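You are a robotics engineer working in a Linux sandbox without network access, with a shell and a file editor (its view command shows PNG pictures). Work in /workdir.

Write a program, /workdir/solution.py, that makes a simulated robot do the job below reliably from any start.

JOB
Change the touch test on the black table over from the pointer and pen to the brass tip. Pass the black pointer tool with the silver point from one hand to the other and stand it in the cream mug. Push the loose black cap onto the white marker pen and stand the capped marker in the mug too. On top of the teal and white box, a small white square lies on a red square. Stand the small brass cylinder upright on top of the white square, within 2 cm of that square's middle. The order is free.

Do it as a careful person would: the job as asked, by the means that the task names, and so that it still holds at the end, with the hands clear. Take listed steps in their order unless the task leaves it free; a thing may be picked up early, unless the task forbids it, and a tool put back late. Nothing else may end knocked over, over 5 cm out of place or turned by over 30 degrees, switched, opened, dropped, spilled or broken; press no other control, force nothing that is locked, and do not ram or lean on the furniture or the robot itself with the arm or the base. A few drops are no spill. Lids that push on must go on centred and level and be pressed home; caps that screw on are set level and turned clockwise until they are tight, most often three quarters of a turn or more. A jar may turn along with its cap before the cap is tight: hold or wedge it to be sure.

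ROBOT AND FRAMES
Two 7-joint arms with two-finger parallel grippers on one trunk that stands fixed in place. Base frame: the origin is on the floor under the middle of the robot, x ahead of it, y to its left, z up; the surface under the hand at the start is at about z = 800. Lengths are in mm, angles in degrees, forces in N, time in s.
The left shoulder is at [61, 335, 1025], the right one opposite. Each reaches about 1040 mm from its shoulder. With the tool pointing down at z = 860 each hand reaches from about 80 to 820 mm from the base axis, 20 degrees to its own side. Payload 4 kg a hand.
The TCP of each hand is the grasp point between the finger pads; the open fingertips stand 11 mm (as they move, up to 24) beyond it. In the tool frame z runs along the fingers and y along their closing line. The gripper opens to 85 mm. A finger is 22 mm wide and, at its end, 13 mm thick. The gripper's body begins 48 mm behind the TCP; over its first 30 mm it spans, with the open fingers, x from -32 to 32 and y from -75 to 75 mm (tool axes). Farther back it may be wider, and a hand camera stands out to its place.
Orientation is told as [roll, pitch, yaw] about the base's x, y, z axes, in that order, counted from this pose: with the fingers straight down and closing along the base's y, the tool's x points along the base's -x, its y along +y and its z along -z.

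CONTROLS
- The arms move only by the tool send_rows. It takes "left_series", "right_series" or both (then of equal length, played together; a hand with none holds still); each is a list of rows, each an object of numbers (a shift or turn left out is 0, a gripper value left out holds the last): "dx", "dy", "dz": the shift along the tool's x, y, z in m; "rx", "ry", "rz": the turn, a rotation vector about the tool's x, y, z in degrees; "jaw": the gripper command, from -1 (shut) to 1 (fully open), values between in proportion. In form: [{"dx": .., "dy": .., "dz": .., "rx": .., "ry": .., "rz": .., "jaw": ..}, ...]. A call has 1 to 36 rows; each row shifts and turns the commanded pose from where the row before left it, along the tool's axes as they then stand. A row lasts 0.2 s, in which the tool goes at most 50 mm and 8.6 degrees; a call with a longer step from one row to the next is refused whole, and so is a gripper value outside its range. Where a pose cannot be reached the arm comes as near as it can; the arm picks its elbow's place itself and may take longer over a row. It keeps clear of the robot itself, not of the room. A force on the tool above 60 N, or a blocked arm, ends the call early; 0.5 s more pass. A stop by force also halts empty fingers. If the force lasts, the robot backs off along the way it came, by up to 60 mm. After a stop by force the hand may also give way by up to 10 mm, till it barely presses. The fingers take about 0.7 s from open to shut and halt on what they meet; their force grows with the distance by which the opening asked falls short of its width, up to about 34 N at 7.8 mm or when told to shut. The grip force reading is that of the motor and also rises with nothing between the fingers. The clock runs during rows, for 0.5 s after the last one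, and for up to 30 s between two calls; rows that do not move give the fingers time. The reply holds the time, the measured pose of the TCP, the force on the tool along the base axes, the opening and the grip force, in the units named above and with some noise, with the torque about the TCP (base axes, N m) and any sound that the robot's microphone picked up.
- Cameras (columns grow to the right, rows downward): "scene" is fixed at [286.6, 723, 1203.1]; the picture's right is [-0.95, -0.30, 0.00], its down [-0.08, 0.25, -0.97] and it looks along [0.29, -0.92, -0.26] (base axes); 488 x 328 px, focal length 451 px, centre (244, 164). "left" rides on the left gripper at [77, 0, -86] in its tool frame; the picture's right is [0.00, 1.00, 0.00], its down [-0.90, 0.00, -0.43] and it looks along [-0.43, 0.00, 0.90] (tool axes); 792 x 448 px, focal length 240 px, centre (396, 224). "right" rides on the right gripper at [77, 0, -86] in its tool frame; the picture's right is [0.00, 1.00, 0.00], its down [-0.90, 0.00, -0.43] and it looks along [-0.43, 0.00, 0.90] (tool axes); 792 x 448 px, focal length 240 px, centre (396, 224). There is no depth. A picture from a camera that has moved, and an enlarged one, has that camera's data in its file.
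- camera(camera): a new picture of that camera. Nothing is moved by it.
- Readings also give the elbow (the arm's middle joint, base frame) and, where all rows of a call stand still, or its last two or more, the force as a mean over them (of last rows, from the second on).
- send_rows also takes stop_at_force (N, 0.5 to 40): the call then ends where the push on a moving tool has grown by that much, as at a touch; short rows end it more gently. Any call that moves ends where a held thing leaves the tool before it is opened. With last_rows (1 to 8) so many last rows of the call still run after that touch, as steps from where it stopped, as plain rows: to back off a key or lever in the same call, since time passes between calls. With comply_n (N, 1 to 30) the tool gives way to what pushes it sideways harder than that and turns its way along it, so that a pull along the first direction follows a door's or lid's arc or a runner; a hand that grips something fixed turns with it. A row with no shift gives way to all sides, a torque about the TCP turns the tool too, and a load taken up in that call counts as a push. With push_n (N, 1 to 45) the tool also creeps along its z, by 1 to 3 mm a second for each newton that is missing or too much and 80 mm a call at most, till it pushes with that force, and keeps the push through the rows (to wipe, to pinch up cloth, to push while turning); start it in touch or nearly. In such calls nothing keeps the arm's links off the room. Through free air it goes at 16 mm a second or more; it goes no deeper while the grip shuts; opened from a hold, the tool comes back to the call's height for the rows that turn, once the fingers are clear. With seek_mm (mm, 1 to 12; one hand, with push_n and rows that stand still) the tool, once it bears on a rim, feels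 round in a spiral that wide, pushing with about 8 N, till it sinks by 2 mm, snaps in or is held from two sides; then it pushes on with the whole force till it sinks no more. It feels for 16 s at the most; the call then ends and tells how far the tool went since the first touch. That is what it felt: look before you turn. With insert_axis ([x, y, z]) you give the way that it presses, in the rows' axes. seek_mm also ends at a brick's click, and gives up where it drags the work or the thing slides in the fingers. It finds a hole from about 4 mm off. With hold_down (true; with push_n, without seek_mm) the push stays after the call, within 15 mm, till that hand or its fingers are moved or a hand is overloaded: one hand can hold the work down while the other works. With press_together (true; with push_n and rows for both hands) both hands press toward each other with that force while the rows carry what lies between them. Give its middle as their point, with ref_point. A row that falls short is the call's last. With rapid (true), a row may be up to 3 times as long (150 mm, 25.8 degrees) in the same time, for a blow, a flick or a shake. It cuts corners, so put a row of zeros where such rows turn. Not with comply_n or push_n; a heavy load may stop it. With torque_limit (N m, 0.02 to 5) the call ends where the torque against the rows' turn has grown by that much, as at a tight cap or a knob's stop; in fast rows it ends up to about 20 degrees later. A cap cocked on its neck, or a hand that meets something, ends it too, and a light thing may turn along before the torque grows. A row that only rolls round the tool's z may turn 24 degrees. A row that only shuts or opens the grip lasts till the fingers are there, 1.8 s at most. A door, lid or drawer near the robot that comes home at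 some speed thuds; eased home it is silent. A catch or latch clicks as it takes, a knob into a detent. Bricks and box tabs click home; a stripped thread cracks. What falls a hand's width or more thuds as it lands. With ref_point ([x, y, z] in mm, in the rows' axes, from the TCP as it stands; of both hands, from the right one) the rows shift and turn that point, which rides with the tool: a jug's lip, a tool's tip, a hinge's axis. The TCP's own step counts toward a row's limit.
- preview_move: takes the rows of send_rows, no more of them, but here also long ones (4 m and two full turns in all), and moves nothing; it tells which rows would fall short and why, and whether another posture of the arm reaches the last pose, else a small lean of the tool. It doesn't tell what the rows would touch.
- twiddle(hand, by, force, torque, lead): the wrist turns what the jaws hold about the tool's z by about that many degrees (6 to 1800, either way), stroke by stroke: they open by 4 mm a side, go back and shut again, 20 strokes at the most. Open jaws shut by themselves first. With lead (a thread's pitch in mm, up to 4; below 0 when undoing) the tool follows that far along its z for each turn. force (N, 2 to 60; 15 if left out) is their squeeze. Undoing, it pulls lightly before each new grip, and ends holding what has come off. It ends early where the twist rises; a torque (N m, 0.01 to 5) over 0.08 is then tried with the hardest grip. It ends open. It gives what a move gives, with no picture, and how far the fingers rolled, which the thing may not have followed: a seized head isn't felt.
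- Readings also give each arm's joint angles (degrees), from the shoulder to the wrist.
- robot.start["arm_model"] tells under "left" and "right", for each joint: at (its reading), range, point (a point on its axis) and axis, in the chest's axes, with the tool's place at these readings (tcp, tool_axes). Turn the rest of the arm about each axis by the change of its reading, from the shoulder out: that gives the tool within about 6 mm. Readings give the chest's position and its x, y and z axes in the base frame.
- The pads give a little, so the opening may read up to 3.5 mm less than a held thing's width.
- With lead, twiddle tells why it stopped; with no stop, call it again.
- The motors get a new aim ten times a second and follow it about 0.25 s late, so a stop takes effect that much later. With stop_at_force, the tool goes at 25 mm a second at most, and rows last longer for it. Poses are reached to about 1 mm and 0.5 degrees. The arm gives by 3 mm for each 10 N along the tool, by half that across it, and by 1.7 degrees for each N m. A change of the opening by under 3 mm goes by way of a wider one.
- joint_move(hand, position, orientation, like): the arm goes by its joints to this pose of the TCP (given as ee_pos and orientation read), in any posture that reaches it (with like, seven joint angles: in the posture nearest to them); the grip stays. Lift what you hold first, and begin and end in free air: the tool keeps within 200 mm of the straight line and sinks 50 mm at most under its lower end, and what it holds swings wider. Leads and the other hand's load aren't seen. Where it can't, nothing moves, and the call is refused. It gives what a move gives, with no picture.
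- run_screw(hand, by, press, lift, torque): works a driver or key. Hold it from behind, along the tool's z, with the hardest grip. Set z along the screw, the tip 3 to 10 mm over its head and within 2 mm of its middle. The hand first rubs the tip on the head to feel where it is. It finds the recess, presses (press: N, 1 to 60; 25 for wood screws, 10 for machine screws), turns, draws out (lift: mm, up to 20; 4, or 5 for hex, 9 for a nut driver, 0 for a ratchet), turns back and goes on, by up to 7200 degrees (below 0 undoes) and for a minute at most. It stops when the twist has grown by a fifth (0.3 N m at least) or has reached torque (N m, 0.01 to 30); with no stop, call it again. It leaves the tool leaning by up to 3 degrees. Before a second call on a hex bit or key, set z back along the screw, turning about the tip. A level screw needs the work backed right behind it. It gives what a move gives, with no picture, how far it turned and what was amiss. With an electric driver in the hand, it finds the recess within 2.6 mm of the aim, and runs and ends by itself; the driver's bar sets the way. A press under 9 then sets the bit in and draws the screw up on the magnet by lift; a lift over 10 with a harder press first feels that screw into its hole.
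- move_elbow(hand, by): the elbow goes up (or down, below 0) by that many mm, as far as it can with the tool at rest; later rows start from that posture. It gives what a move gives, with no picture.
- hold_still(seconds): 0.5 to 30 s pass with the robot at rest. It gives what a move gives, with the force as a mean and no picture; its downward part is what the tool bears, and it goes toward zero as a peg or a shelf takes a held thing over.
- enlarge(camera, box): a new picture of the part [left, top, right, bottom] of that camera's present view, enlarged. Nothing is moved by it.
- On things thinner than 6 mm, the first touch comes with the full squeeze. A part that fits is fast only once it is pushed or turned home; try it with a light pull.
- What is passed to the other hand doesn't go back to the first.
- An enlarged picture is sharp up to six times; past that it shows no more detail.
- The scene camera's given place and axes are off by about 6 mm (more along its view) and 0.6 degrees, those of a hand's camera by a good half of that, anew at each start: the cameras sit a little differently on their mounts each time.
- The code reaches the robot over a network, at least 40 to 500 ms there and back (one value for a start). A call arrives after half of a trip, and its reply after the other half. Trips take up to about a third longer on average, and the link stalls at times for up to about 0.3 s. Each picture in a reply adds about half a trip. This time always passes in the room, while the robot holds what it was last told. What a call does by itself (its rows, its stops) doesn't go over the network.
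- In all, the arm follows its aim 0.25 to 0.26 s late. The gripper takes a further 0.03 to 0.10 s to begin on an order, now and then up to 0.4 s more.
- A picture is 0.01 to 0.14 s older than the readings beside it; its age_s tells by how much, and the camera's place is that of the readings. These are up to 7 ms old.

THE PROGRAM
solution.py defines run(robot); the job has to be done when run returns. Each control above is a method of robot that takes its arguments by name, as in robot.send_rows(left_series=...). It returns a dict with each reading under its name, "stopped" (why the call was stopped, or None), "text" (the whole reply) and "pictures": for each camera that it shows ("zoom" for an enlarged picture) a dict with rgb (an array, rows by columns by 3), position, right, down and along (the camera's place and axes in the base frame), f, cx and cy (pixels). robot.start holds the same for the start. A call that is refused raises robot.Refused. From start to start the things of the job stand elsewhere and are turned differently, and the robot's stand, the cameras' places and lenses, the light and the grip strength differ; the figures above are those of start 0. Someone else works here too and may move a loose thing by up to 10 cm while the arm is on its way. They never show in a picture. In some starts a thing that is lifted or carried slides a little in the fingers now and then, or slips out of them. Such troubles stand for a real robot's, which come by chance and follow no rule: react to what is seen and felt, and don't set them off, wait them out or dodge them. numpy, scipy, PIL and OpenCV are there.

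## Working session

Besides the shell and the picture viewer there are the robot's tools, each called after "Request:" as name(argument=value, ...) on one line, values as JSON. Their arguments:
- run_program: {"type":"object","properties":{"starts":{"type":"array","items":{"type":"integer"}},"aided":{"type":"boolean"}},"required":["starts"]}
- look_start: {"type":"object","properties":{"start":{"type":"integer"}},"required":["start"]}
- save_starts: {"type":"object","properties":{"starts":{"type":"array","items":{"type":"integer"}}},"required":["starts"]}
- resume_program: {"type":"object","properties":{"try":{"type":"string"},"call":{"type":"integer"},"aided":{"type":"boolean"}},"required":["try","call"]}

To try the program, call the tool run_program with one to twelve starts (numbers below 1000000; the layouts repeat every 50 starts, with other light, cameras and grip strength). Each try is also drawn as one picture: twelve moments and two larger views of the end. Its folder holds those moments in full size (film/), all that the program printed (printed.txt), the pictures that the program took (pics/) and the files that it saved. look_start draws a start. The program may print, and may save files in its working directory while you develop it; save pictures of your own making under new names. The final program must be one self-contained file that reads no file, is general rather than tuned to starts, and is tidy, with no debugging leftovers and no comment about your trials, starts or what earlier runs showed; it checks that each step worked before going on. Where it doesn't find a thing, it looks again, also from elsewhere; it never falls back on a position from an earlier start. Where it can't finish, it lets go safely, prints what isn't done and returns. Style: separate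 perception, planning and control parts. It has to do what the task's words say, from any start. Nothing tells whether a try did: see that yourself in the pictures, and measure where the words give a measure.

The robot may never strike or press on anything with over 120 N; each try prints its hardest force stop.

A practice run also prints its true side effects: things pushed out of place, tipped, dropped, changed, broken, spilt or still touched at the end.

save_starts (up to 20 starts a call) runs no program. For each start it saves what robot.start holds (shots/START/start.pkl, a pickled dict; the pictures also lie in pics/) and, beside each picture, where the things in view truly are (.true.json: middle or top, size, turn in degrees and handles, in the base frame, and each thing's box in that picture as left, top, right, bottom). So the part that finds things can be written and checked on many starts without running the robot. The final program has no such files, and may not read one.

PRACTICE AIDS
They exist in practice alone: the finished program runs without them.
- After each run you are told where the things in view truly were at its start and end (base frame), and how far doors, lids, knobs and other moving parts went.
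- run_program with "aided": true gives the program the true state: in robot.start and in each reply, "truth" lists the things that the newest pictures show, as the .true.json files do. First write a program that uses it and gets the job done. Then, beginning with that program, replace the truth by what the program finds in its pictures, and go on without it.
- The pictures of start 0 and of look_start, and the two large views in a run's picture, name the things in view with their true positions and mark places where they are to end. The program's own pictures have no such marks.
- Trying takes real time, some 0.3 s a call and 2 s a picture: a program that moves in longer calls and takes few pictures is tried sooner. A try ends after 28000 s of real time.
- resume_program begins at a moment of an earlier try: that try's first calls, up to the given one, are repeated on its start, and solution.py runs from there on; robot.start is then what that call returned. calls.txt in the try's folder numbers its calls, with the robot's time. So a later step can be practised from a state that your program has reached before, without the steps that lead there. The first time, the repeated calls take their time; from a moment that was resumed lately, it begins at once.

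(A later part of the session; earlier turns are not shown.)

```bash
cd /workdir && cat parts/24_fit.py
```

```text
# --- fitting shapes to pictures --------------------------------------------------------

def edge_field(rgb, sharp):
    """Edge direction (as cosine and sine of twice its angle) times a saturating strength; sharp leaves out soft shading."""
    image = blur(np.sqrt(rgb.astype(np.float32) + 15), 0.8)
    image -= sharp * blur(image, 3.0)
    grey = image.mean(-1, keepdims=True)
    image = np.concatenate([grey, 0.35 * (image - grey)], -1)
    gx, gy = cv2.Sobel(image, cv2.CV_32F, 1, 0) / 8, cv2.Sobel(image, cv2.CV_32F, 0, 1) / 8
    xx, yy, xy = (gx * gx).sum(-1), (gy * gy).sum(-1), (gx * gy).sum(-1)
    strength = np.sqrt(xx + yy) + 1e-6
    usual = np.median(strength[rgb.any(-1)]) if rgb.any() else 0.0
    floor = 0.7 * blur(strength, 4.0) + 1.2 * usual + 0.005
    return np.stack([xx - yy, 2 * xy], -1) / (strength * (strength + floor))[..., None]


def doubled(du, dv):
    """Cosine and sine of twice the angle of the normal to the direction (du, dv)."""
    return np.stack([dv * dv - du * du, -2 * du * dv], -1) / (du * du + dv * dv + 1e-12)[..., None]


def tint_of(name, rgb):
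    return TINTS[name](*np.moveaxis(rgb.astype(np.float32), -1, 0))


def view_score(shape, poses, view, grain, tinted=True, faint=False):
    """How well one view shows the shape at each pose, from 0 to 1.

    For a faint thing only sharp edges count, and those along one half of it do not make up for the other.
    """
    eyes = apply(inverse(poses), [view.eye])
    own, tangents, weights = shape.outline(eyes[:, 0])
    points = apply(poses, own)
    pixels = view.project(points)
    steps = view.project(points + 0.5 * tangents @ np.swapaxes(poses[:, :3, :3], 1, 2)) - pixels
    level = int(np.clip(np.round(np.log2(grain / view.pixel_size(points[:, 0].mean(0)))), 0, 4))
    fits = np.sum(sample(view.edges(level, faint), pixels / 2 ** level) * doubled(steps[..., 0], steps[..., 1]), -1)
    shown = weights * view.shows(points)

    def mean_fit(part):
        return np.sum(part * shown * fits, -1) / np.maximum(np.sum(part * shown, -1), 0.6 * np.sum(part * weights, -1) + 1e-6)

    score = mean_fit(1.0)
    if faint:
        across = np.cross(eyes, Z)
        halves = [np.sum((own - shape.length / 2 * Z) * way, -1) > 0 for way in (across, np.cross(eyes, across))]
        score = 0.4 * score + 0.6 * np.min([mean_fit(part) for half in halves for part in (half, ~half)], 0)
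    for name, spots in shape.tints.items() if tinted else ():
        spots = apply(poses, spots)
        clear = view.shows(spots)
        match = np.sum(clear * tint_of(name, sample(view.rgb, view.project(spots))), -1)
        score = score * (0.3 + 0.7 * (match + 0.1) / (clear.sum(-1) + 0.1))
    return score


def view_scores(shape, poses, views, grain, holder=None, **options):
    """Scores by view and pose; with a holder the poses are meant in that hand's tool frame."""
    parts = np.array_split(poses, 1 + len(poses) * len(shape.points) // 40000)
    return np.array([np.concatenate([view_score(shape, view.hands[holder][0] @ part if holder else part, view, grain, **options)
                                     for part in parts]) for view in views])


def by_better_views(shape, views, **options):
    """A scorer of poses that passes over the worse half of many views, in which the thing may be hidden."""
    def score(poses, grain):
        scores = np.sort(view_scores(shape, poses, views, grain, **options), 0)
        return scores[-max(2, (len(views) + 1) // 2):].mean(0)
    return score


def by_all_views(shape, views, **options):
    """A scorer of poses for which a chance likeness in one view counts for little."""
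    def score(poses, grain):
        scores = view_scores(shape, poses, views, grain, **options)
        return (scores.mean(0) + scores.min(0)) / 2
    return score


def refine(scorer, pose, pivot, motions, reach, finest, count=3, pull=0.0):
    """The best (pose, score) within reach of a pose, searched from coarse to fine.

    Each row of motions is a shift and a turn about the pivot for one mm of one freedom. The first
    grid has count steps each way; pull is the score that is given up for straying as far as the reach.
    """
    motions = np.array(motions, float)
    centres = np.zeros((1, len(motions)))
    step = reach / count
    while True:
        offsets = np.stack(grid(*[np.arange(-count, count + 1.0) * step] * len(motions)), -1)
        trials = np.unique((centres[:, None] + offsets).reshape(-1, len(motions)).round(3), axis=0)
        poses = shifted(turned_about(pose, pivot, trials @ motions[:, 3:]), trials @ motions[:, :3])
        scores = scorer(poses, max(0.6 * step, finest))
        order = np.argsort(pull * np.linalg.norm(trials, axis=1) / reach - scores)
        if step <= finest:
            return poses[order[0]], float(scores[order[0]])
        centres, step, count = trials[order[:4]], step / 2, 1


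def shift_along(axis):
    return [*axis, 0, 0, 0]


def turn_about(axis, lever):
    return [0, 0, 0, *np.degrees(axis / lever)]


def best_fit(fits):
    return max(fits, key=lambda fit: fit[1], default=(None, 0.0))


def views_of(shape, pose, views, most=6):
    """The views that show a thing best."""
    points = apply(pose, shape.points)
    showing = [view for view in views if view.shows(points).mean() > 0.4]
    return sorted(showing, key=lambda view: view.pixel_size(points[0]))[:most]


def fit_resting(shape, pose, views, reach=6.0, finest=0.5):
    """Refine the pose of a thing that rests on a level support."""
    views = views_of(shape, pose, views)
    if not views:
        return pose, 0.0
    motions = [shift_along(X), shift_along(Y)]
    if shape.length == 0 or abs(pose[2, 2]) < 0.9:
        motions.append(turn_about(Z, max(shape.length / 2, shape.radius)))
    count = int(np.ceil(reach)) if shape is CAP else 3    # the cap's highlights mislead a coarse search
    return refine(by_better_views(shape, views, faint=shape is CAP), pose, shape.middle(pose), motions, reach, finest, count)


def fit_held(shape, grip, views, holder):
    """Refine the pose of a thing in a tool frame; between the pads it can slide and swivel, and little else."""
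    lever = max(0.4 * shape.length, 35.0)
    free = [shift_along(X), shift_along(Z), turn_about(Y, lever)]
    slight = [shift_along(Y), turn_about(np.cross(Y, grip[:3, 2]), lever)]
    scorer = by_better_views(shape, views, tinted=False, holder=holder)
    starts = [grip] + [refine(scorer, grip, 15 * Z, free, reach, 1.5, pull=0.002 * reach)[0] for reach in (6.0, 12.0, 24.0)]
    fits = [refine(scorer, start, 15 * Z, free + slight, 1.0, 0.5, 1) for start in starts]
    return max(fits, key=lambda fit: fit[1] - 0.002 * distance_between(fit[0], grip))


def slide_along(shape, pose, view, least):
    """How far along its own axis a thing lies from a pose; zero unless the view clearly shows otherwise."""
    slides = np.arange(-100.0, 101.0)
    poses = np.concatenate([shifted(pose, by * pose[:3, 1]) @ make_pose(np.outer(slides, Z)) for by in (-1, 0, 1)])
    scores = view_scores(shape, poses, [view], 0.7)[0].reshape(3, -1).max(0) - 0.06 * ramp(np.abs(slides), 0, 15)
    return slides[scores.argmax()] if scores.max() > least - 0.06 else 0.0


def disc(centre, radius, step):
    x, y = grid(*[np.arange(-(radius // step), radius // step + 1) * step] * 2)
    return (centre + np.outer(x, X) + np.outer(y, Y))[np.hypot(x, y) <= radius]


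def fit_in_mug(shape, mug, views, front_down):
    """The best (pose, score) of a thing that stands on the mug's floor; its upper end is looked for first."""
    feet, crossings = disc(along(mug, MUG_DEPTH), MUG_BORE - 3, 10), disc(mug[:3, 3], MUG_BORE - shape.radius + 1, 1.5)
    down = unit(feet[:, None] - crossings)
    poses = make_pose(feet[:, None] - shape.length * down, rotation(swing(down)) @ WORKING_AXES).reshape(-1, 4, 4)
    poses = np.concatenate([poses @ turn(Z, roll) for roll in ((0, 22, 45, 68) if shape is POINTER else (0,))])
    poses, top = (poses, 0.0) if front_down else (poses @ shape.reversal, shape.length)
    upper_end = by_all_views(shape.part(top - 26, top + 26), views, tinted=False)
    poses = poses[np.argsort(-upper_end(poses, 1.0))[:300]]
    whole, fits = by_all_views(shape, views), []
    for pose in poses[np.argsort(-whole(poses, 1.0))[:4]]:
        motions = [shift_along(X), shift_along(Y), turn_about(X, 50), turn_about(Y, 50), turn_about(pose[:3, 2], 8)]
        fits.append(refine(whole, pose, along(pose, top), motions, 2.0, 0.5, 1))
    return best_fit(fits)


def propose(shape, rest, views, area, support, count):
    """Likely poses of a resting thing, by matching its top view to level maps of the views."""
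    step = 1.0 if shape is CAP and rest.period else 2.0
    count = round(count * 2 / step)
    margin = max(shape.length / 2 if rest.period else 0, shape.radius) + 3 * step
    half = int(margin / step)
    points = level_grid(np.add(area, np.array([-1, 1, -1, 1]) * half * step), support + rest.level, step)
    maps, cover = 0.0, 0.0
    for view in views:
        shrink = int(np.clip(np.log2(step / view.pixel_size(points.mean((0, 1)))), 0, 2))
        rgb = sample(blur(view.rgb, 0.5 * 2 ** shrink), view.project(points))
        seen = cv2.erode(view.shows(points).astype(np.float32), np.ones((3, 3), np.uint8))[..., None]
        maps = maps + seen * np.dstack([edge_field(rgb, step < 2)] + [tint_of(name, rgb) for name in shape.tints])
        cover = cover + seen
    size = [fft.next_fast_len(n, real=True) for n in points.shape[:2]]
    spectra = fft.rfft2(np.moveaxis(blur((maps / (cover + 0.5)).astype(np.float32), 0.6), -1, 0), size)

    def respond(channel, spots, weights):
        kernel = np.zeros((2 * half + 1, 2 * half + 1), np.float32)
        np.add.at(kernel, tuple(half - np.round(spots[:, :2] / step).astype(int).T), weights)
        return fft.irfft2(spectra[channel] * fft.rfft2(kernel, size), size)[2 * half:len(points), 2 * half:len(points[0])]

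    spots, tangents, weights = (a[0] for a in shape.outline(apply(inverse(rest.pose), [1000 * Z])))
    yaws = np.arange(0, rest.period, np.degrees(3 * step / margin)) if rest.period else [0.0]
    responses = []
    for yaw in yaws:
        pose = turn(Z, yaw) @ rest.pose
        direction = tangents @ pose[:3, :3].T
        wanted = doubled(direction[:, 1], direction[:, 0]) * (weights / weights.sum())[:, None]
        response = sum(respond(k, apply(pose, spots), wanted[:, k]) for k in (0, 1))
        for k, tinted in enumerate(shape.tints.values()):
            response = response * (0.1 + respond(2 + k, apply(pose, tinted), 1 / len(tinted)))
        responses.append(response)
    best, best_yaw = np.max(responses, 0).astype(np.float32), np.argmax(responses, 0)
    poses = []
    for _ in range(count):
        i, j = np.unravel_index(best.argmax(), best.shape)
        place = points[i + half, j + half] - rest.level * Z
        poses.append(make_pose(place) @ turn(Z, yaws[best_yaw[i, j]]) @ rest.pose)
        cv2.circle(best, (int(j), int(i)), int(12 / step), -1.0, -1)
    return poses


def search(shape, views, area, support=TABLE_Z, count=6):
    """Candidates (pose, score) for a thing that rests in any of its ways within an area."""
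    return [fit_resting(shape, pose, views, finest=1.0)
            for rest in shape.rests for pose in propose(shape, rest, views, area, support, count)]


def around(point, reach):
    return point[0] - reach, point[0] + reach, point[1] - reach, point[1] + reach


def way_round(shape, pose, before):
    """The likelier pose of a thing whose ends look alike: it keeps its direction or topples away from its foot."""
    if before is None:
        return pose
    ahead = along(before, 200) - shape.middle(pose)
    return pose if pose[:3, 2] @ ahead > 0 else pose @ shape.reversal


def shows_mouth(cap, view):
    """Whether the cap's front end is a dark hollow within a lighter rim."""
    def brightness(*radii):
        spots = np.vstack([radius * heading(np.arange(0, 360, 15)) for radius in radii]) + CAP.length * Z
        return np.median(sample(view.rgb, view.project(apply(cap, spots))).mean(-1))

    return brightness(1.5, 3.0, 4.5) < 0.7 * brightness(7.3, 7.9)


def handle_bearing(mug, views):
    """The direction in which the mug's handle stands out."""
    bearings = np.arange(0, 360, 5.0)
    arch = [(52, 78), (62, 75), (69, 66), (72, 52), (66, 36)]
    foot = along(mug, MUG.length)
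    points = np.stack([foot + r * heading(bearings) + z * Z for r, z in arch], 1)
    votes, cover = 0.0, 1.0
    for view in views:
        seen = view.shows(points)
        votes = votes + np.sum(seen * (1 - tint_of("white", sample(view.rgb, view.project(points)))), -1)
        cover = cover + seen.sum(-1)
    darkness = (votes + 0.5) / cover
    return bearings[np.argmin(darkness + 0.5 * (np.roll(darkness, 1) + np.roll(darkness, -1)))]
```

```bash
cd /workdir && cat parts/30_space.py parts/32_plans.py
```

```text
# ======================================================================================
# Planning
# ======================================================================================

# --- what an arm can reach -------------------------------------------------------------

SHOULDER = {hand: np.array([61.0, 335.0 * SIDE[hand], 1025.0]) for hand in HANDS}
UPPER_ARM, FOREARM, WRIST_TO_TCP = 420.8, 314.5, 309.5


def elbow_and_wrist(hand, tools):
    """Where elbow and wrist are at these tool poses, with the elbow up."""
    wrist = along(tools, -WRIST_TO_TCP)
    span = np.linalg.norm(wrist - SHOULDER[hand], axis=-1, keepdims=True)
    out = (wrist - SHOULDER[hand]) / span
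    ahead = np.clip((UPPER_ARM ** 2 - FOREARM ** 2 + span ** 2) / (2 * span), 0, UPPER_ARM)
    return SHOULDER[hand] + ahead * out + np.sqrt(UPPER_ARM ** 2 - ahead ** 2) * unit(Z - out * out[..., 2:]), wrist


def twist_of(hand, tools):
    """The twist of tool poses, counted through the range that the wrist can turn."""
    upright = np.swapaxes(rotation(swing(tools[..., :3, 2])), -1, -2) @ tools[..., :3, :3]
    middle = -20.0 * SIDE[hand]
    return wrap(bearing(upright[..., :3, 0]) - middle) + middle


def strain(hand, tools, slack=1.0):
    """A cost that grows toward the arm's limits and is infinite beyond them."""
    elbow, wrist = elbow_and_wrist(hand, tools)
    reach, forearm, pointing = wrist - SHOULDER[hand], unit(wrist - elbow), tools[..., :3, 2]
    span = np.linalg.norm(reach, axis=-1)
    elbow_axis = unit(np.cross(-Z, reach))
    hinge = np.cross(pointing, forearm)
    backward = np.maximum(-np.sum(hinge * elbow_axis, -1), 0.0)
    roll = angle_between(hinge + (backward[..., None] + 0.3) * elbow_axis, tools[..., :3, 1])
    ahead = np.sum((elbow - SHOULDER[hand]) * unit(reach * (1, 1, 0)), -1)
    shares = np.stack([(span - 600) / 122, (420 - span) / 140, (angle_between(forearm, pointing) - 80) / 33,
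                       (roll - 50) / 95, (np.abs(twist_of(hand, tools) + 20 * SIDE[hand]) - 70) / 85,
                       (120 - ahead) / 170, (np.abs(bearing(reach)) - 50) / 50, backward / 0.9,
                       (angle_between(-Z, pointing) - 55) / 50])
    return np.where(shares.max(0) < slack, np.sum(np.maximum(shares, 0) ** 2, 0), np.inf)


# --- obstacles -------------------------------------------------------------------------

class Solid:
    """An obstacle about a pose: a box with these half sizes or, given a bore, a tube along z."""

    def __init__(self, pose, half, bore=None, margin=0.0):
        self.pose, self.half, self.bore, self.margin = pose, np.array(half, float), bore, margin

    def distance(self, points):
        x, y, z = np.moveaxis(np.abs((points - self.pose[:3, 3]) @ self.pose[:3, :3]), -1, 0)
        if self.bore is None:
            gaps = [x - self.half[0], y - self.half[1], z - self.half[2]]
        else:
            radius = np.hypot(x, y)
            gaps = [np.maximum(radius - self.half[0], self.bore - radius), z - self.half[2]]
        outside = np.sqrt(sum(np.maximum(gap, 0) ** 2 for gap in gaps))
        return outside + np.minimum(functools.reduce(np.maximum, gaps), 0) - self.margin


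def block(pose, low, high, margin=0.0):
    low, high = np.array(low, float), np.array(high, float)
    return Solid(pose @ make_pose((low + high) / 2), (high - low) / 2, margin=margin)


def rod(start, end, radius, bore=-np.inf, margin=0.0):
    start, end = np.array(start, float), np.array(end, float)
    pose = make_pose((start + end) / 2, rotation(swing(end - start)))
    return Solid(pose, (radius, radius, np.linalg.norm(end - start) / 2), bore, margin)


def thing_solids(shape, pose, margin=3.0):
    return [rod(along(pose, z0), along(pose, z1), radius, margin=margin) for z0, z1, radius in shape.solids]


def mug_solids(mug, handle):
    outward = make_pose(mug[:3, 3]) @ turn(Z, handle)
    return [rod(mug[:3, 3], along(mug, MUG.length), MUG.radius, MUG_BORE, 3.0),
            block(outward, (38, -7, -80), (78, 7, -12), 4.0)]


def rig_solids(box):
    """The box and the rig that is built round it, measured from the middle of the box's top."""
    rods = [((32, -8, 347), (32, -8, 800), 45),                  # hanging camera
            ((-15, 65, 440), (-15, 65, 600), 80),                # lamp head
            ((5, 211, -80), (5, 211, 45), 45),                   # lamp foot and arms
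            ((5, 211, 35), (-92, 353, 315), 25), ((-92, 353, 315), (-35, 159, 484), 25),
            ((55, -2, 505), (233, -94, 130), 20),                # the camera's lead
            ((233, -94, 130), (251, -57, 29), 12), ((251, -57, 29), (169, 79, -76), 12),
            ((377, 23, -80), (377, 23, 20), 135),                # cable coils
            ((367, -487, -80), (367, -487, 31), 130)]
    blocks = [((-111, -165, -80), (111, 165, 0)),                # the box itself
              ((137, -97, -80), (500, 200, -68)),                # the lead's loop on the table
              ((184, -540, -80), (300, -430, -10)),              # the coil's plug
              ((-350, -1200, -80), (400, -780, 120))]            # control panel and tray
    return ([rod(*apply(box, (start, end)), radius, margin=5.0) for start, end, radius in rods]
            + [block(box, low, high, 4.0) for low, high in blocks])


@dataclass
class Load:
    """A thing in a hand; grip is its pose in the tool frame."""
    shape: Shape
    grip: np.ndarray


CAMERA_BOXES = np.array([((30, -22, -128), (110, 22, -72)), ((0, -52, -200), (88, 52, -146))], float)


def hand_solids(tool, opening, load=None):
    solids = [block(tool, low, high, 2.0) for low, high in np.vstack([hand_boxes(opening), CAMERA_BOXES])]
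    solids.append(rod(along(tool, -150), along(tool, -WRIST_TO_TCP - 50), 55))
    return solids + (thing_solids(load.shape, tool @ load.grip) if load else [])


def arm_solids(hand, tool, opening, load=None, elbow=None):
    guess, wrist = elbow_and_wrist(hand, tool)
    elbow = guess if elbow is None else elbow
    return hand_solids(tool, opening, load) + [rod(wrist, elbow, 55), rod(elbow, SHOULDER[hand], 55)]


@functools.lru_cache(None)
def bare_hand_spheres(opening):
    spheres = [(0, 0, z, 52) for z in np.arange(-150, -320, -40)]
    for low, high in np.vstack([hand_boxes(opening), CAMERA_BOXES]):
        radius = np.min(high - low) / 2
        counts = np.ceil((high - low - 2 * radius) / (1.4 * radius)).astype(int) + 1
        centres = zip(*grid(*map(np.linspace, low + radius, high - radius, counts)))
        spare = 0.0 if high[2] > 0 else 3.0
        spheres += [(*c, radius + spare) for c in centres] + [(*c, spare) for c in box_corners(low, high)]
    return np.array(spheres, float)


def hand_spheres(opening, load=None):
    """The hand and what it holds as spheres (x, y, z, radius) in the tool frame."""
    spheres = bare_hand_spheres(round(opening))
    if load is None:
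        return spheres
    beads = [(*along(load.grip, z), radius) for z0, z1, radius in load.shape.solids
             for z in np.linspace(z0 + 0.7 * radius, z1 - 0.7 * radius, int((z1 - z0) / radius) + 1)]
    return np.vstack([spheres, beads])


def table_gap(tools, spheres):
    return np.min(tools[..., 2, :3] @ spheres[:, :3].T - spheres[:, 3], -1) + tools[..., 2, 3] - TABLE_Z


def clearance(tools, spheres, solids, hand=None, far=40.0):
    """The least gap between the spheres at each tool pose and the solids; with a hand, its arm counts too."""
    if tools.ndim > 3:
        return np.stack([clearance(part, spheres, solids, hand, far) for part in tools])
    centres, radii = apply(tools, spheres[:, :3]), spheres[:, 3]
    if hand:
        elbow, wrist = elbow_and_wrist(hand, tools)
        forearm = np.stack([wrist + share * (elbow - wrist) for share in (0.25, 0.5, 0.75, 1.0)], -2)
        centres, radii = np.concatenate([centres, forearm], -2), np.append(radii, [55, 60, 60, 60])
    gaps = np.full(centres.shape[:-1], far)
    for solid in solids:
        near = solid.distance(tools[..., :3, 3]) < (650 if hand else 450)
        if near.any():
            gaps[near] = np.minimum(gaps[near], solid.distance(centres[near]) - radii)
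    return gaps.min(-1)


def crowding(gap, comfort=20.0):
    """A cost that grows as a gap closes and is infinite once it has."""
    return np.where(gap > 0, 1.5 * np.maximum(1 - gap / comfort, 0) ** 2, np.inf)


class Scene:
    """What is known of where the things rest and what the hands hold."""

    def __init__(self):
        self.poses = {}        # resting things
        self.loads = {}        # by hand
        self.last_seen = {}    # the last pose of each thing that has gone astray
        self.handle = 0.0

    def holder(self, shape):
        return next((hand for hand, load in self.loads.items() if load.shape is shape), None)

    def forget(self, shape):
        self.last_seen[shape] = self.poses.pop(shape)

    def solids_of(self, shape):
        pose = self.poses[shape]
        if shape is BOX:
            return rig_solids(pose)
        if shape is MUG:
            return mug_solids(pose, self.handle)
        if shape is WHITE_SQUARE:
            return [block(pose, (-20, -20, -17), (20, 20, 0), 3.0)]
        return thing_solids(shape, pose)

    def solids(self, without=None):
        return [solid for shape in self.poses if shape is not without for solid in self.solids_of(shape)]


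# --- ways through free air -------------------------------------------------------------

HOME = {hand: tool_pose((465, 300 * SIDE[hand], 950), 15, -30 * SIDE[hand], -30 * SIDE[hand]) for hand in HANDS}
ASIDE = {hand: tool_pose((350, 470 * SIDE[hand], 1020), 15, 10 * SIDE[hand], 0) for hand in HANDS}


def glide(hand, waypoints, step=35.0, turn_step=8.0):
    """Closely spaced poses through the waypoints, along which lean and twist change evenly."""
    poses = [waypoints[0]]
    for ends in map(np.array, zip(waypoints, waypoints[1:])):
        state = np.column_stack([ends[:, :3, 3], swing(ends[:, :3, 2]), twist_of(hand, ends)])
        change = state[1] - state[0]
        turning = np.linalg.norm(change[3:6]) + abs(change[6])
        count = int(max(np.linalg.norm(change[:3]) / step, turning / turn_step)) + 1
        states = state[0] + np.linspace(0, 1, count + 1)[1:, None] * change
        poses.extend(make_pose(states[:, :3], rotation(states[:, 3:6]) @ rotation(states[:, 6:] * Z) @ WORKING_AXES))
    return np.array(poses)


def routes(hand, start, goal, spheres, solids):
    """Lists of waypoints that lead clear from start to goal, the best first."""
    def raised(pose, z):
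        return shifted(pose, max(z - pose[2, 3], 0) * Z)

    options = [[start, goal]]
    for z in (930, 990, 1050, 1110):
        up, over = raised(start, z), raised(goal, z)
        options += [[start, up, over, goal], [start, up, raised(HOME[hand], z), over, goal],
                    [start, up, make_pose(over[:3, 3], up[:3, :3]), over, goal],
                    [start, up, make_pose(up[:3, 3], over[:3, :3]), over, goal]]
    costs = []
    for waypoints in options:
        poses = glide(hand, waypoints, 15.0, 4.0)
        gaps = np.minimum(clearance(poses, spheres, solids, hand), table_gap(poses, spheres) + 5)
        gaps = gaps + max(1 - gaps[0], 0) * (distance_between(poses, start) < 40)
        awkward = np.minimum(strain(hand, poses, slack=1.08), 20).max()
        costs.append(len(poses) / 80 + crowding(gaps.min(), 30) + crowding(gaps, 40).mean() + awkward / 4)
    return [options[k] for k in np.argsort(costs) if np.isfinite(costs[k])]


# --- choosing where a hand goes --------------------------------------------------------

@dataclass
class Plan:
    """A hand pauses at hover and then works at tool; grip is that of a thing which it is to take."""
    hand: str
    cost: float
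    hover: np.ndarray
    tool: np.ndarray
    opening: float = None
    grip: np.ndarray = None
    partner: "Plan" = None


def best_first(costs, further, batch=200, most=6000):
    """(index, cost) in about rising order; the further, dearer cost is worked out batch by batch."""
    order = np.argsort(costs)[:min(np.isfinite(costs).sum(), most)]
    waiting = []
    for start in range(0, len(order), batch):
        indices = order[start:start + batch]
        waiting = sorted(waiting + [w for w in zip(costs[indices] + further(indices), indices) if np.isfinite(w[0])])
        while waiting and waiting[0][0] < costs[indices[-1]] + 0.4 * (1 + start / batch):
            yield waiting.pop(0)[::-1]
    yield from (w[::-1] for w in waiting)


def backed_off(tools, distance):
    """Tool poses drawn back halfway between their own axis and straight up."""
    return shifted(tools, distance * unit(Z - tools[..., :3, 2]))


def rolls_of(shape):
    return np.arange(0, 360, 90 if shape is POINTER else 15)


def grasps(shape, stations, slants, favourite, sides=(0, 180)):
    """Tool poses in a thing's frame with their costs.

    The pads meet the axis at a station, a depth behind the fingertips; the tool is slanted
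    against the axis, and its camera is toward the back end (side 0) or the front end (180).
    """
    station, slant, depth, side, roll = grid(stations, slants, (-2, 0, 2, 4, 6.5, 9, 12), sides, rolls_of(shape))
    overlap = depth * np.sin(np.radians(slant)) + 11 * np.abs(np.cos(np.radians(slant)))
    frames = (turn(Z, roll) @ make_pose(np.outer(station, Z)) @ turn(Y, slant) @ turn(Z, side)
              @ make_pose(np.outer(depth - fingertip(2 * shape.radius), Z)))
    costs = ((station - favourite[0]) / 25) ** 2 + ((slant - favourite[1]) / 45) ** 2 + (12 - depth) / 12
    firm = overlap > (1.5 if shape is POINTER else 3.5)
    return frames[firm], (costs + np.maximum(6.5 - overlap, 0) / 4)[firm]


def from_either_end(shape, choices):
    frames, costs = choices
    return np.concatenate([frames, shape.reversal @ frames]), np.tile(costs, 2)


END_SLANTS = (30, 40, 50, 60)
ANY_SLANTS = np.arange(20, 161, 10)
POINTER_FRONT = grasps(POINTER, (48, 56), ANY_SLANTS[2:-2], (56, 95))
POINTER_BUTT = grasps(POINTER, (12,), END_SLANTS, (12, 45))
MARKER_MIDDLE = grasps(MARKER, (30, 45, 58), (60, 75, 90, 105), (55, 85), sides=(180,))
CAP_END = grasps(CAP, (10,), (15, 25, 35, 45, 55), (10, 35))
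CAPPED_END = from_either_end(CAPPED, grasps(CAPPED, (16,), END_SLANTS, (16, 45)))
BRASS_TOP = grasps(BRASS, (15,), END_SLANTS, (15, 42))
ANYHOW = {POINTER: grasps(POINTER, (14, 28, 42, 56), ANY_SLANTS, (42, 90)),
          MARKER: grasps(MARKER, (20, 50, 80), ANY_SLANTS, (55, 90)),
          CAPPED: grasps(CAPPED, (40, 71, 102), ANY_SLANTS, (71, 90)),
          CAP: grasps(CAP, (12, 21, 30), ANY_SLANTS, (15, 75)),
          BRASS: grasps(BRASS, (12, 20, 28), ANY_SLANTS, (20, 90))}
REGRASP_COST = 2.5


def pick_plans(scene, hand, now, shape, choices):
    """Ways to pick up a resting thing. Closing askew, the fingers turn and roll a lying thing into line."""
    pose, width = scene.poses[shape], 2 * shape.radius
    frames, costs = choices
    askew = abs(pose[2, 2]) < 0.5
    usable = np.flatnonzero(table_gap(pose @ frames, hand_spheres(width)) > 1.5)
    index, skew, roll, spare = grid(usable, np.arange(-48, 49, 12) if askew else (0,),
                                    (-16, -8, 0, 8, 16) if askew and shape is POINTER else (0,), (6, 12))
    frames, costs = frames[index.astype(int)], costs[index.astype(int)]
    openings = 2 * (shape.radius + spare + 11 * np.abs(np.sin(np.radians(skew)))) / np.cos(np.radians(skew))
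    openings = np.minimum(4 * np.ceil(openings / 4), FULL_OPENING)
    tools = turned_about(pose @ turn(Z, roll) @ frames, along(pose @ frames, fingertip(width) - 8), np.outer(skew, Z))
    hovers = backed_off(tools, 70)
    costs = (costs + (skew / 30) ** 2 + 0.4 * (spare < 10) + 12 * tools[:, 2, 1] ** 2 + distance_between(hovers, now) / 1500
             + np.maximum(strain(hand, tools), strain(hand, hovers)))
    for opening in np.unique(openings):
        group = (openings == opening) & np.isfinite(costs)
        costs[group] += crowding(table_gap(tools[group], hand_spheres(opening)) - 1.5, 2.0) / 3
    solids, itself = scene.solids(without=shape), thing_solids(shape, pose, margin=1.0)

    def further(indices):
        extra = np.zeros(len(indices))
        for opening in np.unique(openings[indices]):
            group = openings[indices] == opening
            way = np.stack([backed_off(tools[indices[group]], distance) for distance in (0, 20, 45, 70)])
            spheres = hand_spheres(opening)
            extra[group] = (crowding(clearance(way, spheres, solids, hand).min(0))
                            + crowding(clearance(way[:2], spheres, itself).min(0), 3.0))
        return extra

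    for k, cost in best_first(costs, further):
        yield Plan(hand, cost, hovers[k], tools[k], openings[k], inverse(frames[k]))


def put_plans(scene, hand, now, load, goals, costs, rise):
    """Ways to lower a held thing by rise to one of the goal poses and to draw the hand back."""
    width = 2 * load.shape.radius
    loaded, opened = hand_spheres(width, load), hand_spheres(width + 16)
    tools = goals @ inverse(load.grip)
    short = np.maximum(-table_gap(tools, hand_spheres(width)), 0)
    tools = shifted(tools, np.outer(short, Z))
    hovers = shifted(tools, rise * Z)
    costs = (costs + np.maximum(strain(hand, tools), strain(hand, hovers)) + distance_between(hovers, now) / 500
             + np.where(short < 15, short / 3, np.inf))
    solids = scene.solids()

    def further(indices):
        down = np.stack([shifted(tools[indices], z * Z) for z in np.linspace(10, rise, 2 + int(rise / 30))])
        back = np.stack([backed_off(tools[indices], distance) for distance in (0, 60)])
        return (crowding(clearance(down, loaded, solids, hand).min(0), 10.0)
                + crowding(clearance(back, opened, solids, hand).min(0)))

    for k, cost in best_first(costs, further, batch=120):
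        yield Plan(hand, cost, hovers[k], tools[k], width + 16)


def upright_goals(shape, front_down, feet, leans):
    """Poses that stand a thing on one end at each foot with its lean, at all yaws."""
    index, yaw = grid(range(len(feet)), np.arange(0, 360, 10))
    index = index.astype(int)
    goals = make_pose(feet[index], rotation(leans[index])) @ turn(Z, yaw) @ standing(shape.length).pose
    return (goals if front_down else goals @ shape.reversal), index


def fit_to_stand(hand, shape, choices, foot):
    """The grasps, each with the least strain of standing the thing at foot added to its cost."""
    frames, costs = choices
    goals = make_pose(foot) @ turn(Z, np.arange(0, 360, 15)) @ standing(shape.length).pose
    upended = np.where(frames[:, 2:3, 2:3] > 0, frames, shape.reversal @ frames)
    camera_low = upended[:, 2, 0] > 0
    return frames, costs + strain(hand, goals @ upended[:, None]).min(1) + 0.7 * camera_low


def square_goals(scene):
    goals, index = upright_goals(BRASS, True, scene.poses[WHITE_SQUARE][None, :3, 3], np.zeros((1, 3)))
    return goals, np.zeros(len(index))


def mug_goals(scene, load, avoided=()):
    """Poses in the mug that lean toward its wall, away from the spots where the thing was stopped."""
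    side, offset, lean = grid(np.arange(0, 360, 30), (4, 10, 16, 22), (0, 4, 8))
    feet = along(scene.poses[MUG], MUG_DEPTH) + heading(side) * offset[:, None]
    leans = np.cross(Z, heading(side)) * lean[:, None]
    costs = (8 - lean) / 20 + sum(2 * (np.linalg.norm((feet - spot)[:, :2], axis=1) < 12) for spot in avoided)
    fits = offset + MUG_DEPTH * np.tan(np.radians(lean)) + load.shape.radius < MUG_BORE - 4
    goals, index = upright_goals(load.shape, load.grip[2, 2] > 0, feet[fits], leans[fits])
    return goals, costs[fits][index]


def room_round(scene, points):
    """How far it is from points on the table to whatever stands there."""
    column = np.array([(0, 0, 15, 0), (0, 0, 60, 0)], float)
    return clearance(make_pose(points), column, scene.solids(), far=200.0)


def table_goals(scene, taker, load, choices):
    """Poses on free parts of the table from which a hand can take the thing up again in a chosen way."""
    shape, (frames, prices) = load.shape, choices
    x, y, yaw = grid((440, 500, 560, 620, 680), np.arange(-300, 121, 60), np.arange(0, 360, 15))
    places = make_pose(np.column_stack([x, y, np.full(len(x), TABLE_Z)])) @ turn(Z, yaw)
    room = 2 * crowding(room_round(scene, places[:, :3, 3]) - shape.length / 2, 70)
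    goals, costs = [], []
    for rest in shape.rests:
        tools = shifted(rest.pose, TABLE_Z * Z) @ frames
        level = (table_gap(tools, hand_spheres(2 * shape.radius)) > 1.5) & (np.abs(tools[:, 2, 1]) < 0.1)
        few = np.flatnonzero(level)[np.argsort(prices[level])[:12]]
        again = np.min(strain(taker, (places @ rest.pose)[:, None] @ frames[few]) + prices[few], 1, initial=5.0)
        for roll, pitch in itertools.product(rolls_of(shape), (0, -18, 18)) if rest.period else [(0, 0)]:
            on_one_end = turned_about(rest.pose, along(rest.pose, shape.length * (pitch < 0)), -pitch * Y)
            goals.append(places @ on_one_end @ turn(Z, roll))
            costs.append(again + room + abs(pitch) / 6)
    return np.concatenate(goals), np.concatenate(costs)


def meeting_tools(scene, holder):
    """Tool poses low over a free part of the table between the arms, with their costs."""
    x, y = grid((420, 470, 520), np.arange(-150, 101, 50))
    spots = np.column_stack([x, y, np.full(len(x), TABLE_Z)])
    prices = np.abs(x - 470) / 300 + np.abs(y) / 200 + 2 * np.maximum(1 - room_round(scene, spots) / 130, 0)
    spot, height, tilt, azimuth, twist = grid(np.argsort(prices)[:2], (110, 170), np.arange(15, 91, 15),
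                                              np.arange(-120, 121, 20), np.arange(-135, 136, 15))
    spot = spot.astype(int)
    tools = tool_pose(spots[spot] + np.outer(height, Z), tilt, azimuth, twist)
    costs = strain(holder, tools) + (height - 110) / 150 + 3 * np.maximum(tools[:, 2, 1] ** 2 - 0.5, 0)
    best = np.argsort(costs)[:2500]
    return tools[best], costs[best]


def meeting_plans(scene, holder, load, choices, backs, opening, brought=None):
    """Ways for the other hand, open that wide or bringing a load, to meet a held thing in the air.

    The choices are its tool poses in the thing's frame, and backs the shifts from them to its hover.
    """
    partner, (frames, prices) = OTHER[holder], choices
    width, spheres = 2 * load.shape.radius, hand_spheres(opening)
    near, off = load.grip @ frames, load.grip @ shifted(frames, backs)
    in_the_way = hand_solids(np.eye(4), width + 16) + hand_solids(make_pose(-30 * Z), width + 16)
    prices = prices + crowding(clearance(np.stack([near, (near + off) / 2, off]), spheres, in_the_way).min(0))
    kept = np.argsort(prices)[:min(np.isfinite(prices).sum(), 32)]

    tools, own = meeting_tools(scene, holder)
    meets = tools[:, None] @ near[kept]
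    apart = (along(tools, -WRIST_TO_TCP)[:, None, 1] - along(meets, -WRIST_TO_TCP)[..., 1]) * SIDE[holder]
    costs = (own[:, None] + prices[kept] + strain(partner, meets) + crowding(apart - 150, 280)).ravel()
    solids = scene.solids()

    def poses_of(indices):
        tool, choice = tools[indices // len(kept)], kept[indices % len(kept)]
        return tool, tool @ near[choice], tool @ off[choice]

    def further(indices):
        tool, meet, hover = poses_of(indices)
        extra = strain(partner, hover) / 2 + strain(holder, tool @ make_pose(-70 * Z)) / 2
        for hand, poses, body in ((holder, tool, hand_spheres(width, load)), (partner, meet, spheres),
                                  (partner, hover, hand_spheres(opening, brought))):
            extra += crowding(np.minimum(clearance(poses, body, solids, hand), table_gap(poses, body)) - 10, 30)
        return extra

    for k, cost in best_first(costs, further, batch=120):
        tool, meet, hover = poses_of(k)
        yield Plan(holder, cost, tool, tool, partner=Plan(partner, cost, hover, meet, opening, inverse(meet) @ tool @ load.grip))


def handover_plans(scene, giver, load):
    frames, costs = fit_to_stand(OTHER[giver], POINTER, POINTER_BUTT, along(scene.poses[MUG], MUG_DEPTH))
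    return meeting_plans(scene, giver, load, (frames, costs), -60 * frames[:, :3, 2], 2 * POINTER.radius + 22)


CAP_STANDOFF = 38.0


def seated(roll):
    """The cap's pose on the marker."""
    return make_pose(CAPPED.length * Z) @ turn(Z, roll) @ turn(X, 180)


def peek_shift(tools, axis):
    """From where the cap is home to beside the nib, so that the cap hand's camera sees the marker past the cap."""
    return CAP_STANDOFF * axis - 35 * unit(tools[..., :3, 0] - (tools[..., :3, 0] @ axis)[..., None] * axis)


def capping_plans(scene, holder, marker, cap):
    frames = seated(rolls_of(CAP)) @ inverse(cap.grip)
    in_line = np.abs((marker.grip @ frames)[:, 1, 1])    # crossed hands see each other's load from the side
    return meeting_plans(scene, holder, marker, (frames, 3 * in_line ** 2), peek_shift(frames, Z), 2 * CAP.radius, cap)


def look_plans(hand, now, point, spheres, solids, screens, facing=None, used=(), slant=75):
    """Poses from which the hand's camera sees a point past the screens.

    It should look along facing (either way), if that is given, not from an eye used before,
    and not much more than slant from straight down.
    """
    tilt, azimuth, twist, distance = grid(np.arange(5, 80, 12.5), np.arange(-180, 180, 20),
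                                          np.arange(-90, 91, 30), (220, 300, 400))
    tools = tool_pose(np.zeros(3), tilt, azimuth, twist)
    sights = tools[:, :3, :3] @ SIGHT
    eyes = point - distance[:, None] * sights
    tools = shifted(tools, eyes - tools[:, :3, :3] @ CAMERA_PLACE)
    costs = (strain(hand, tools) + distance / 300 + distance_between(tools, now) / 700
             + crowding(table_gap(tools, spheres) - 30, 40) + (np.maximum(angle_between(-Z, sights) - slant, 0) / 12) ** 2)
    if facing is not None:
        costs += 3 * (1 - np.abs(sights @ facing))
    for eye in used:
        costs += 3 * np.maximum(1 - angle_between(-sights, eye - point) / 50, 0)

    def further(indices):
        reaches = np.arange(40, 380, 12)
        beads = np.array([(*(CAMERA_PLACE + reach * SIGHT), 8.0) for reach in reaches])
        hidden = [clearance(tools[k][None], beads[reaches < distance[k] - 50], screens)[0] < 0 for k in indices]
        return crowding(clearance(tools[indices], spheres, solids, hand, 60.0) - 15, 40) + 3.0 * np.array(hidden)

    for k, cost in best_first(costs, further, batch=80):
        yield Plan(hand, cost, tools[k], tools[k])
```

```bash
cd /workdir && cat parts/40_control.py parts/60_job.py
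```

```text
# ======================================================================================
# Control
# ======================================================================================

class Trouble(Exception):
    """A step did not go as planned."""


def rows_along(poses):
    steps = inverse(poses[:-1]) @ poses[1:]
    values = np.hstack([steps[:, :3, 3] / 1000, Rotation.from_matrix(steps[:, :3, :3]).as_rotvec(degrees=True)])
    return [dict(zip(("dx", "dy", "dz", "rx", "ry", "rz"), row)) for row in values.tolist()]


def jaw_for(opening):
    return float(np.clip(2 * opening / FULL_OPENING - 1, -1, 1))


class Arms:
    """The two arms: their latest readings and the poses that they were last told to go to."""

    MOST_ROWS = 36
    STILL = {"dx": 0.0}

    def __init__(self, robot):
        self.robot, self.reply = robot, robot.start
        self.aims = {hand: self.tool(hand) for hand in HANDS}
        self.paths = {hand: aim[None] for hand, aim in self.aims.items()}
        self.sounds = ""

    def tool(self, hand):
        turned = Rotation.from_euler("xyz", self.reply[f"{hand}_orientation"], degrees=True).as_matrix()
        return make_pose(self.reply[f"{hand}_ee_pos"], turned @ READING_AXES)

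    def opening(self, hand):
        return float(self.reply[f"{hand}_gripper_width"])

    def force(self, hand):
        return np.array(self.reply.get(f"{hand}_mean force", self.reply[f"{hand}_ft_force"]), float)

    def elbow(self, hand):
        return np.array(self.reply[f"{hand}_elbow"], float)

    def just_passed(self, hand):
        """The pose on its latest path that a hand had a moment before it stopped."""
        path = self.paths[hand]
        return path[max(np.argmin(distance_between(path, self.tool(hand))) - 2, 0)]

    def send(self, paths, opening=None, pause=1, **options):
        """Take one or both hands through poses and pause for some rows; returns why they stopped early, or None."""
        self.paths.update({hand: np.array([self.aims[hand], *path]) for hand, path in paths.items()})
        series = {hand: rows_along(self.paths[hand]) for hand in paths}
        if opening is not None:
            for rows in series.values():
                rows[0]["jaw"] = jaw_for(opening)
        length = max(map(len, series.values())) + pause
        for start in range(0, length, self.MOST_ROWS):
            part = {f"{hand}_series": (rows + [self.STILL] * length)[:length][start:start + self.MOST_ROWS]
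                    for hand, rows in series.items()}
            self.reply = self.robot.send_rows(**part, **options)
            self.sounds += "".join(line for line in self.reply["text"].splitlines() if line.startswith("heard"))
            if self.reply["stopped"]:
                break
        for hand, path in paths.items():
            arrived = not self.reply["stopped"] and distance_between(self.tool(hand), path[-1]) < 15
            self.aims[hand] = path[-1] if arrived else self.tool(hand)
        return self.reply["stopped"]

    def path(self, hand, waypoints, step=35.0):
        return glide(hand, [self.aims[hand], *waypoints], step)[1:]

    def can_follow(self, hand, waypoints):
        poses = glide(hand, [self.aims[hand], *waypoints], 60.0, 15.0)
        poses = poses[np.unique(np.linspace(0, len(poses) - 1, self.MOST_ROWS + 1).round().astype(int))]
        try:
            return "fall short" not in self.robot.preview_move(**{f"{hand}_series": rows_along(poses)})["text"]
        except self.robot.Refused:
            return False

    def move(self, hand, waypoints, opening=None, step=15.0):
        stopped = self.send({hand: self.path(hand, waypoints, step)}, opening)
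        if stopped or distance_between(self.tool(hand), waypoints[-1]) > 25:
            raise Trouble(f"the {hand} hand did not get through: {stopped or 'it fell short'}")

    def settle(self, hand, goal):
        """Take out what is left between the hand and its goal."""
        for _ in range(2):
            if distance_between(self.tool(hand), goal, lever=40.0) > 1.5:
                self.aims[hand] = self.tool(hand)
                self.move(hand, [goal])

    def feel(self, hand, goal, force, gently=0.0):
        """Go slowly and straight to a goal, most slowly for the last mm; returns whether something was met."""
        way = goal[:3, 3] - self.aims[hand][:3, 3]
        almost = shifted(goal, -unit(way) * min(gently, np.linalg.norm(way)))
        path = [*self.path(hand, [almost], 5.0), *glide(hand, [almost, goal], 1.6)[1:]]
        return bool(self.send({hand: path}, stop_at_force=force))

    def nudge(self, hand, by):
        self.send({hand: [shifted(self.aims[hand], by)]}, pause=3)

    def set_opening(self, hand, opening):
        self.send({hand: [self.aims[hand]]}, opening)

    def wait(self):
        self.reply = self.robot.hold_still(seconds=0.8)


class Eyes:
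    """The two hand cameras."""

    def __init__(self, arms):
        self.arms = arms
        self.mount_errors = {hand: np.eye(4) for hand in HANDS}
        self.latest = {}

    def view(self, hand, picture):
        view = View(picture, hand, {h: (self.arms.tool(h), self.arms.opening(h)) for h in HANDS})
        view.correct(self.mount_errors[hand])
        return view

    def wide(self, hand):
        self.latest[hand] = self.view(hand, self.arms.robot.camera(camera=hand)["pictures"][hand])
        return self.latest[hand]

    def is_current(self, view):
        """Whether this is a wide view from where its camera still is."""
        return view is self.latest.get(view.hand) and distance_between(view.hands[view.hand][0], self.arms.tool(view.hand)) < 1

    def close(self, wide, points, margin=15.0):
        """An enlarged view round these points, as a list that is empty if the wide view does not hold them."""
        size = np.array(wide.rgb.shape[1::-1])
        pixels = wide.project(points)
        pixels = pixels[np.all((pixels > 0) & (pixels < size), -1)]
        if len(pixels) < 0.4 * len(points):
            return []
        needed = np.ptp(pixels, axis=0) + 2 * margin / wide.pixel_size(points.mean(0))
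        extent = size * np.clip(np.max(needed / size), 1 / 5, 1)
        corner = np.clip((pixels.min(0) + pixels.max(0) - extent) / 2, 0, size - extent)
        box = np.concatenate([corner, corner + extent]).round().astype(int).tolist()
        return [self.view(wide.hand, self.arms.robot.enlarge(camera=wide.hand, box=box)["pictures"]["zoom"])]


# ======================================================================================
# The job
# ======================================================================================

LEAST_IN_MUG_SCORE = {POINTER: 0.12, CAPPED: 0.17}
SQUARE_TOLERANCE = 12.0
ROUNDS, TRIES = 5, 3


def exists(plans, limit=9.0):
    return any(plan.cost < limit for plan in itertools.islice(plans, 1))


class Job(Skills):
    """The three tasks. Each goes on from the present state, so that it can be called again after trouble."""

    def __init__(self, robot):
        super().__init__(robot)
        self.receiver = None
        self.capped = False
        self.blocked_spots = []
        self.front_down = {}    # which way round each thing has been held over the mug

    def take_stock(self):
        views = self.survey()
        if self.recognise(BOX, views, BOX_AREA):
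            self.recognise(WHITE_SQUARE, views, around(self.scene.poses[BOX][:3, 3], 150))
        for shape in (MUG, MARKER, POINTER, BRASS, CAP):
            self.recognise(shape, views, WORK_AREA)
        self.find(BOX)

    def free_hands(self, *needed):
        for hand, load in list(self.scene.loads.items()):
            if load.shape not in needed:
                self.set_aside(hand)

    # The mug

    def mug_floor(self):
        self.find(MUG)
        return along(self.scene.poses[MUG], MUG_DEPTH)

    def mug_plans(self, hand, load):
        goals, costs = mug_goals(self.scene, load, self.blocked_spots)
        return put_plans(self.scene, hand, self.arms.tool(hand), load, goals, costs, MUG_DEPTH + 35)

    def check_mug(self, shape):
        """Look into the mug from several sides; returns whether a thing stands in it."""
        top, wides, views = self.mug_floor() + (MUG_DEPTH + 20) * Z, [], []
        for _ in range(4):
            hand = self.peer_at(top, used=[view.eye for view in wides], slant=38)
            wides.append(self.eyes.wide(hand))
            views += self.eyes.close(wides[-1], outline_points(MUG, self.scene.poses[MUG]), 50.0)
            if len(views) < 2:
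                continue
            self.confirm(MUG, wides[-2:])
            pose, score = fit_in_mug(shape, self.scene.poses[MUG], views[-2:], self.front_down[shape])
            if score > LEAST_IN_MUG_SCORE[shape]:
                self.scene.poses[shape] = pose
                self.scene.last_seen.pop(shape, None)
                self.placed.add(shape)
                return True
        return False

    def stand_in_mug(self, shape, hands, ends, helpers=()):
        floor = self.mug_floor()
        if shape in self.front_down and shape in self.scene.last_seen and self.check_mug(shape):
            return
        hand = self.take(shape, hands, lambda h: fit_to_stand(h, shape, ends, floor),
                         lambda h, load: exists(self.mug_plans(h, load)), helpers)
        load = self.scene.loads[hand]
        plan = self.bring_over(hand, MUG, lambda: self.mug_plans(hand, load))
        self.front_down[shape] = load.grip[2, 2] > 0
        short = self.lower(plan)
        foot = along(self.held_pose(hand), shape.length * self.front_down[shape])
        self.recognise(MUG, [self.eyes.wide(OTHER[hand])], around(self.mug_floor(), 120))
        if short > 12 or np.linalg.norm((foot - self.mug_floor())[:2]) > MUG_BORE:
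            self.blocked_spots.append(foot)
            self.arms.move(hand, [plan.hover])
            raise Trouble(f"the {shape.name} did not go down into the mug")
        self.let_go(plan)
        self.blocked_spots.clear()
        self.scene.forget(shape)
        if not self.check_mug(shape):
            raise Trouble(f"the {shape.name} is not to be seen in the mug")

    def stow_pointer(self):
        self.free_hands(POINTER)
        self.mug_floor()
        if self.receiver is None:
            hands = [self.first_hand[POINTER]] if POINTER in self.first_hand else HANDS
            giver = self.take(POINTER, hands, lambda _: POINTER_FRONT,
                              lambda hand, load: exists(handover_plans(self.scene, hand, load)))
            load = self.take_over_pointer(giver)
            self.receiver = OTHER[giver]
            self.hand_on(giver, load)
        self.stand_in_mug(POINTER, [self.receiver], POINTER_BUTT)

    def cap_grasps(self, hand):
        """Grasps of the cap's closed end with which the capped marker can be stood in the mug."""
        frames, costs = CAP_END
        return frames, fit_to_stand(hand, CAPPED, (seated(0.0) @ frames, costs), self.mug_floor())[1]

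    def find_cap_mouth(self):
        """Look at one end of the cap to see whether it is the open one."""
        cap = self.scene.poses[CAP]
        hand = self.peer_at(CAP.middle(cap), facing=cap[:3, 2])
        views = self.look(hand, CAP, cap)
        self.confirm(CAP, views)
        cap = self.scene.poses[CAP]
        facing = cap if (views[0].eye - CAP.middle(cap)) @ cap[:3, 2] > 0 else cap @ CAP.reversal
        self.scene.poses[CAP] = facing if shows_mouth(facing, views[-1]) else facing @ CAP.reversal

    def choose_cap_hand(self):
        def effort(hand):
            ways = (self.ways_to_take(CAP, [hand], self.cap_grasps),
                    self.ways_to_take(MARKER, [OTHER[hand]], lambda _: MARKER_MIDDLE))
            return sum(next((plan.cost for plan in way), 20.0) for way in ways)

        held = self.scene.holder(CAP) or OTHER.get(self.scene.holder(MARKER))
        if held:
            return held
        self.find(MARKER)
        return min(HANDS, key=effort)

    def stow_marker(self):
        self.free_hands(MARKER, CAP, CAPPED)
        if not self.capped:
            if self.scene.holder(CAP) is None:
                self.find(CAP)
                if CAP in self.first_hand or abs(self.scene.poses[CAP][2, 2]) < 0.9:
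                    self.find_cap_mouth()
            cap_hand = self.choose_cap_hand()
            marker_hand = OTHER[cap_hand]
            self.take(CAP, [cap_hand], self.cap_grasps, lambda _, load: load.grip[2, 2] > 0.1, [marker_hand])
            cap = self.scene.loads[cap_hand]
            self.take(MARKER, [marker_hand], lambda _: MARKER_MIDDLE,
                      lambda hand, load: exists(capping_plans(self.scene, hand, load, cap)), [cap_hand])
            if self.scene.holder(CAP) is None:
                return
            load = self.press_cap(marker_hand)
            self.capped = True
            self.hand_on(marker_hand, load)
        self.stand_in_mug(CAPPED, HANDS, CAPPED_END)

    # The white square

    def square_plans(self, hand, load):
        return put_plans(self.scene, hand, self.arms.tool(hand), load, *square_goals(self.scene), 35)

    def brass_is_set(self):
        if BRASS not in self.scene.poses:
            return False
        brass, square = self.scene.poses[BRASS], self.scene.poses[WHITE_SQUARE]
        offset = BRASS.middle(brass) - square[:3, 3] - BRASS.length / 2 * Z
        return abs(brass[2, 2]) > 0.95 and abs(offset[2]) < 3 and np.linalg.norm(offset) < SQUARE_TOLERANCE

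    def check_square(self):
        """Look whether the brass cylinder stands on the white square."""
        square = self.scene.poses[WHITE_SQUARE][:3, 3]
        self.scene.poses[BRASS] = make_pose(square) @ BRASS.rests[0].pose
        self.placed.discard(BRASS)
        hand = self.peer_at(square + 20 * Z, slant=45)
        views = self.look(hand, BRASS, self.scene.poses[BRASS])
        self.confirm(BRASS, views)
        self.confirm(WHITE_SQUARE, views)
        if self.brass_is_set():
            self.placed.add(BRASS)

    def set_brass(self):
        self.free_hands(BRASS)
        self.find(WHITE_SQUARE)
        if self.scene.holder(BRASS) is None:
            self.find(BRASS)
        if not self.brass_is_set():
            square = self.scene.poses[WHITE_SQUARE][:3, 3]
            hand = self.take(BRASS, HANDS, lambda h: fit_to_stand(h, BRASS, BRASS_TOP, square),
                             lambda h, load: exists(self.square_plans(h, load)))
            plan = self.bring_over(hand, WHITE_SQUARE, lambda: self.square_plans(hand, self.scene.loads[hand]))
            if abs(self.lower(plan)) > 8:
                self.arms.move(hand, [plan.hover])
                raise Trouble("the brass cylinder did not come down on the white square")
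            self.let_go(plan)
        self.check_square()

    # The whole

    def attempt(self, step, *arguments):
        try:
            step(*arguments)
        except (Trouble, self.arms.robot.Refused) as trouble:
            self.note_losses()
            print("Trouble:", trouble)

    def release(self, hand):
        """Set down whatever a hand still holds, if need be right where the hand is."""
        self.attempt(self.set_aside, hand)
        if self.scene.loads.pop(hand, None):
            tool = self.arms.tool(hand)
            self.arms.feel(hand, shifted(tool, (TABLE_Z - tool[2, 3]) * Z), 3.0)
            self.arms.set_opening(hand, self.arms.opening(hand) + 20)
            self.back_off(hand)

    def do(self):
        tasks = {POINTER: (self.stow_pointer, "the pointer is not passed over and standing in the mug"),
                 CAPPED: (self.stow_marker, "the marker is not capped and standing in the mug"),
                 BRASS: (self.set_brass, "the brass cylinder is not standing on the white square")}
        self.attempt(self.take_stock)
        for _ in range(ROUNDS if BOX in self.scene.poses else 0):
            for shape, (task, _) in tasks.items():
                for _ in range(TRIES):
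                    if shape not in self.placed:
                        self.attempt(task)
                self.attempt(self.free_hands)
            if self.placed == set(tasks):
                break
        for hand in HANDS:
            self.attempt(self.release, hand)
        for hand in HANDS:
            self.attempt(self.go_home, hand)
        missing = [report for shape, (_, report) in tasks.items() if shape not in self.placed]
        print("Not done: " + "; ".join(missing) if missing else "Done.")


def run(robot):
    Job(robot).do()
```

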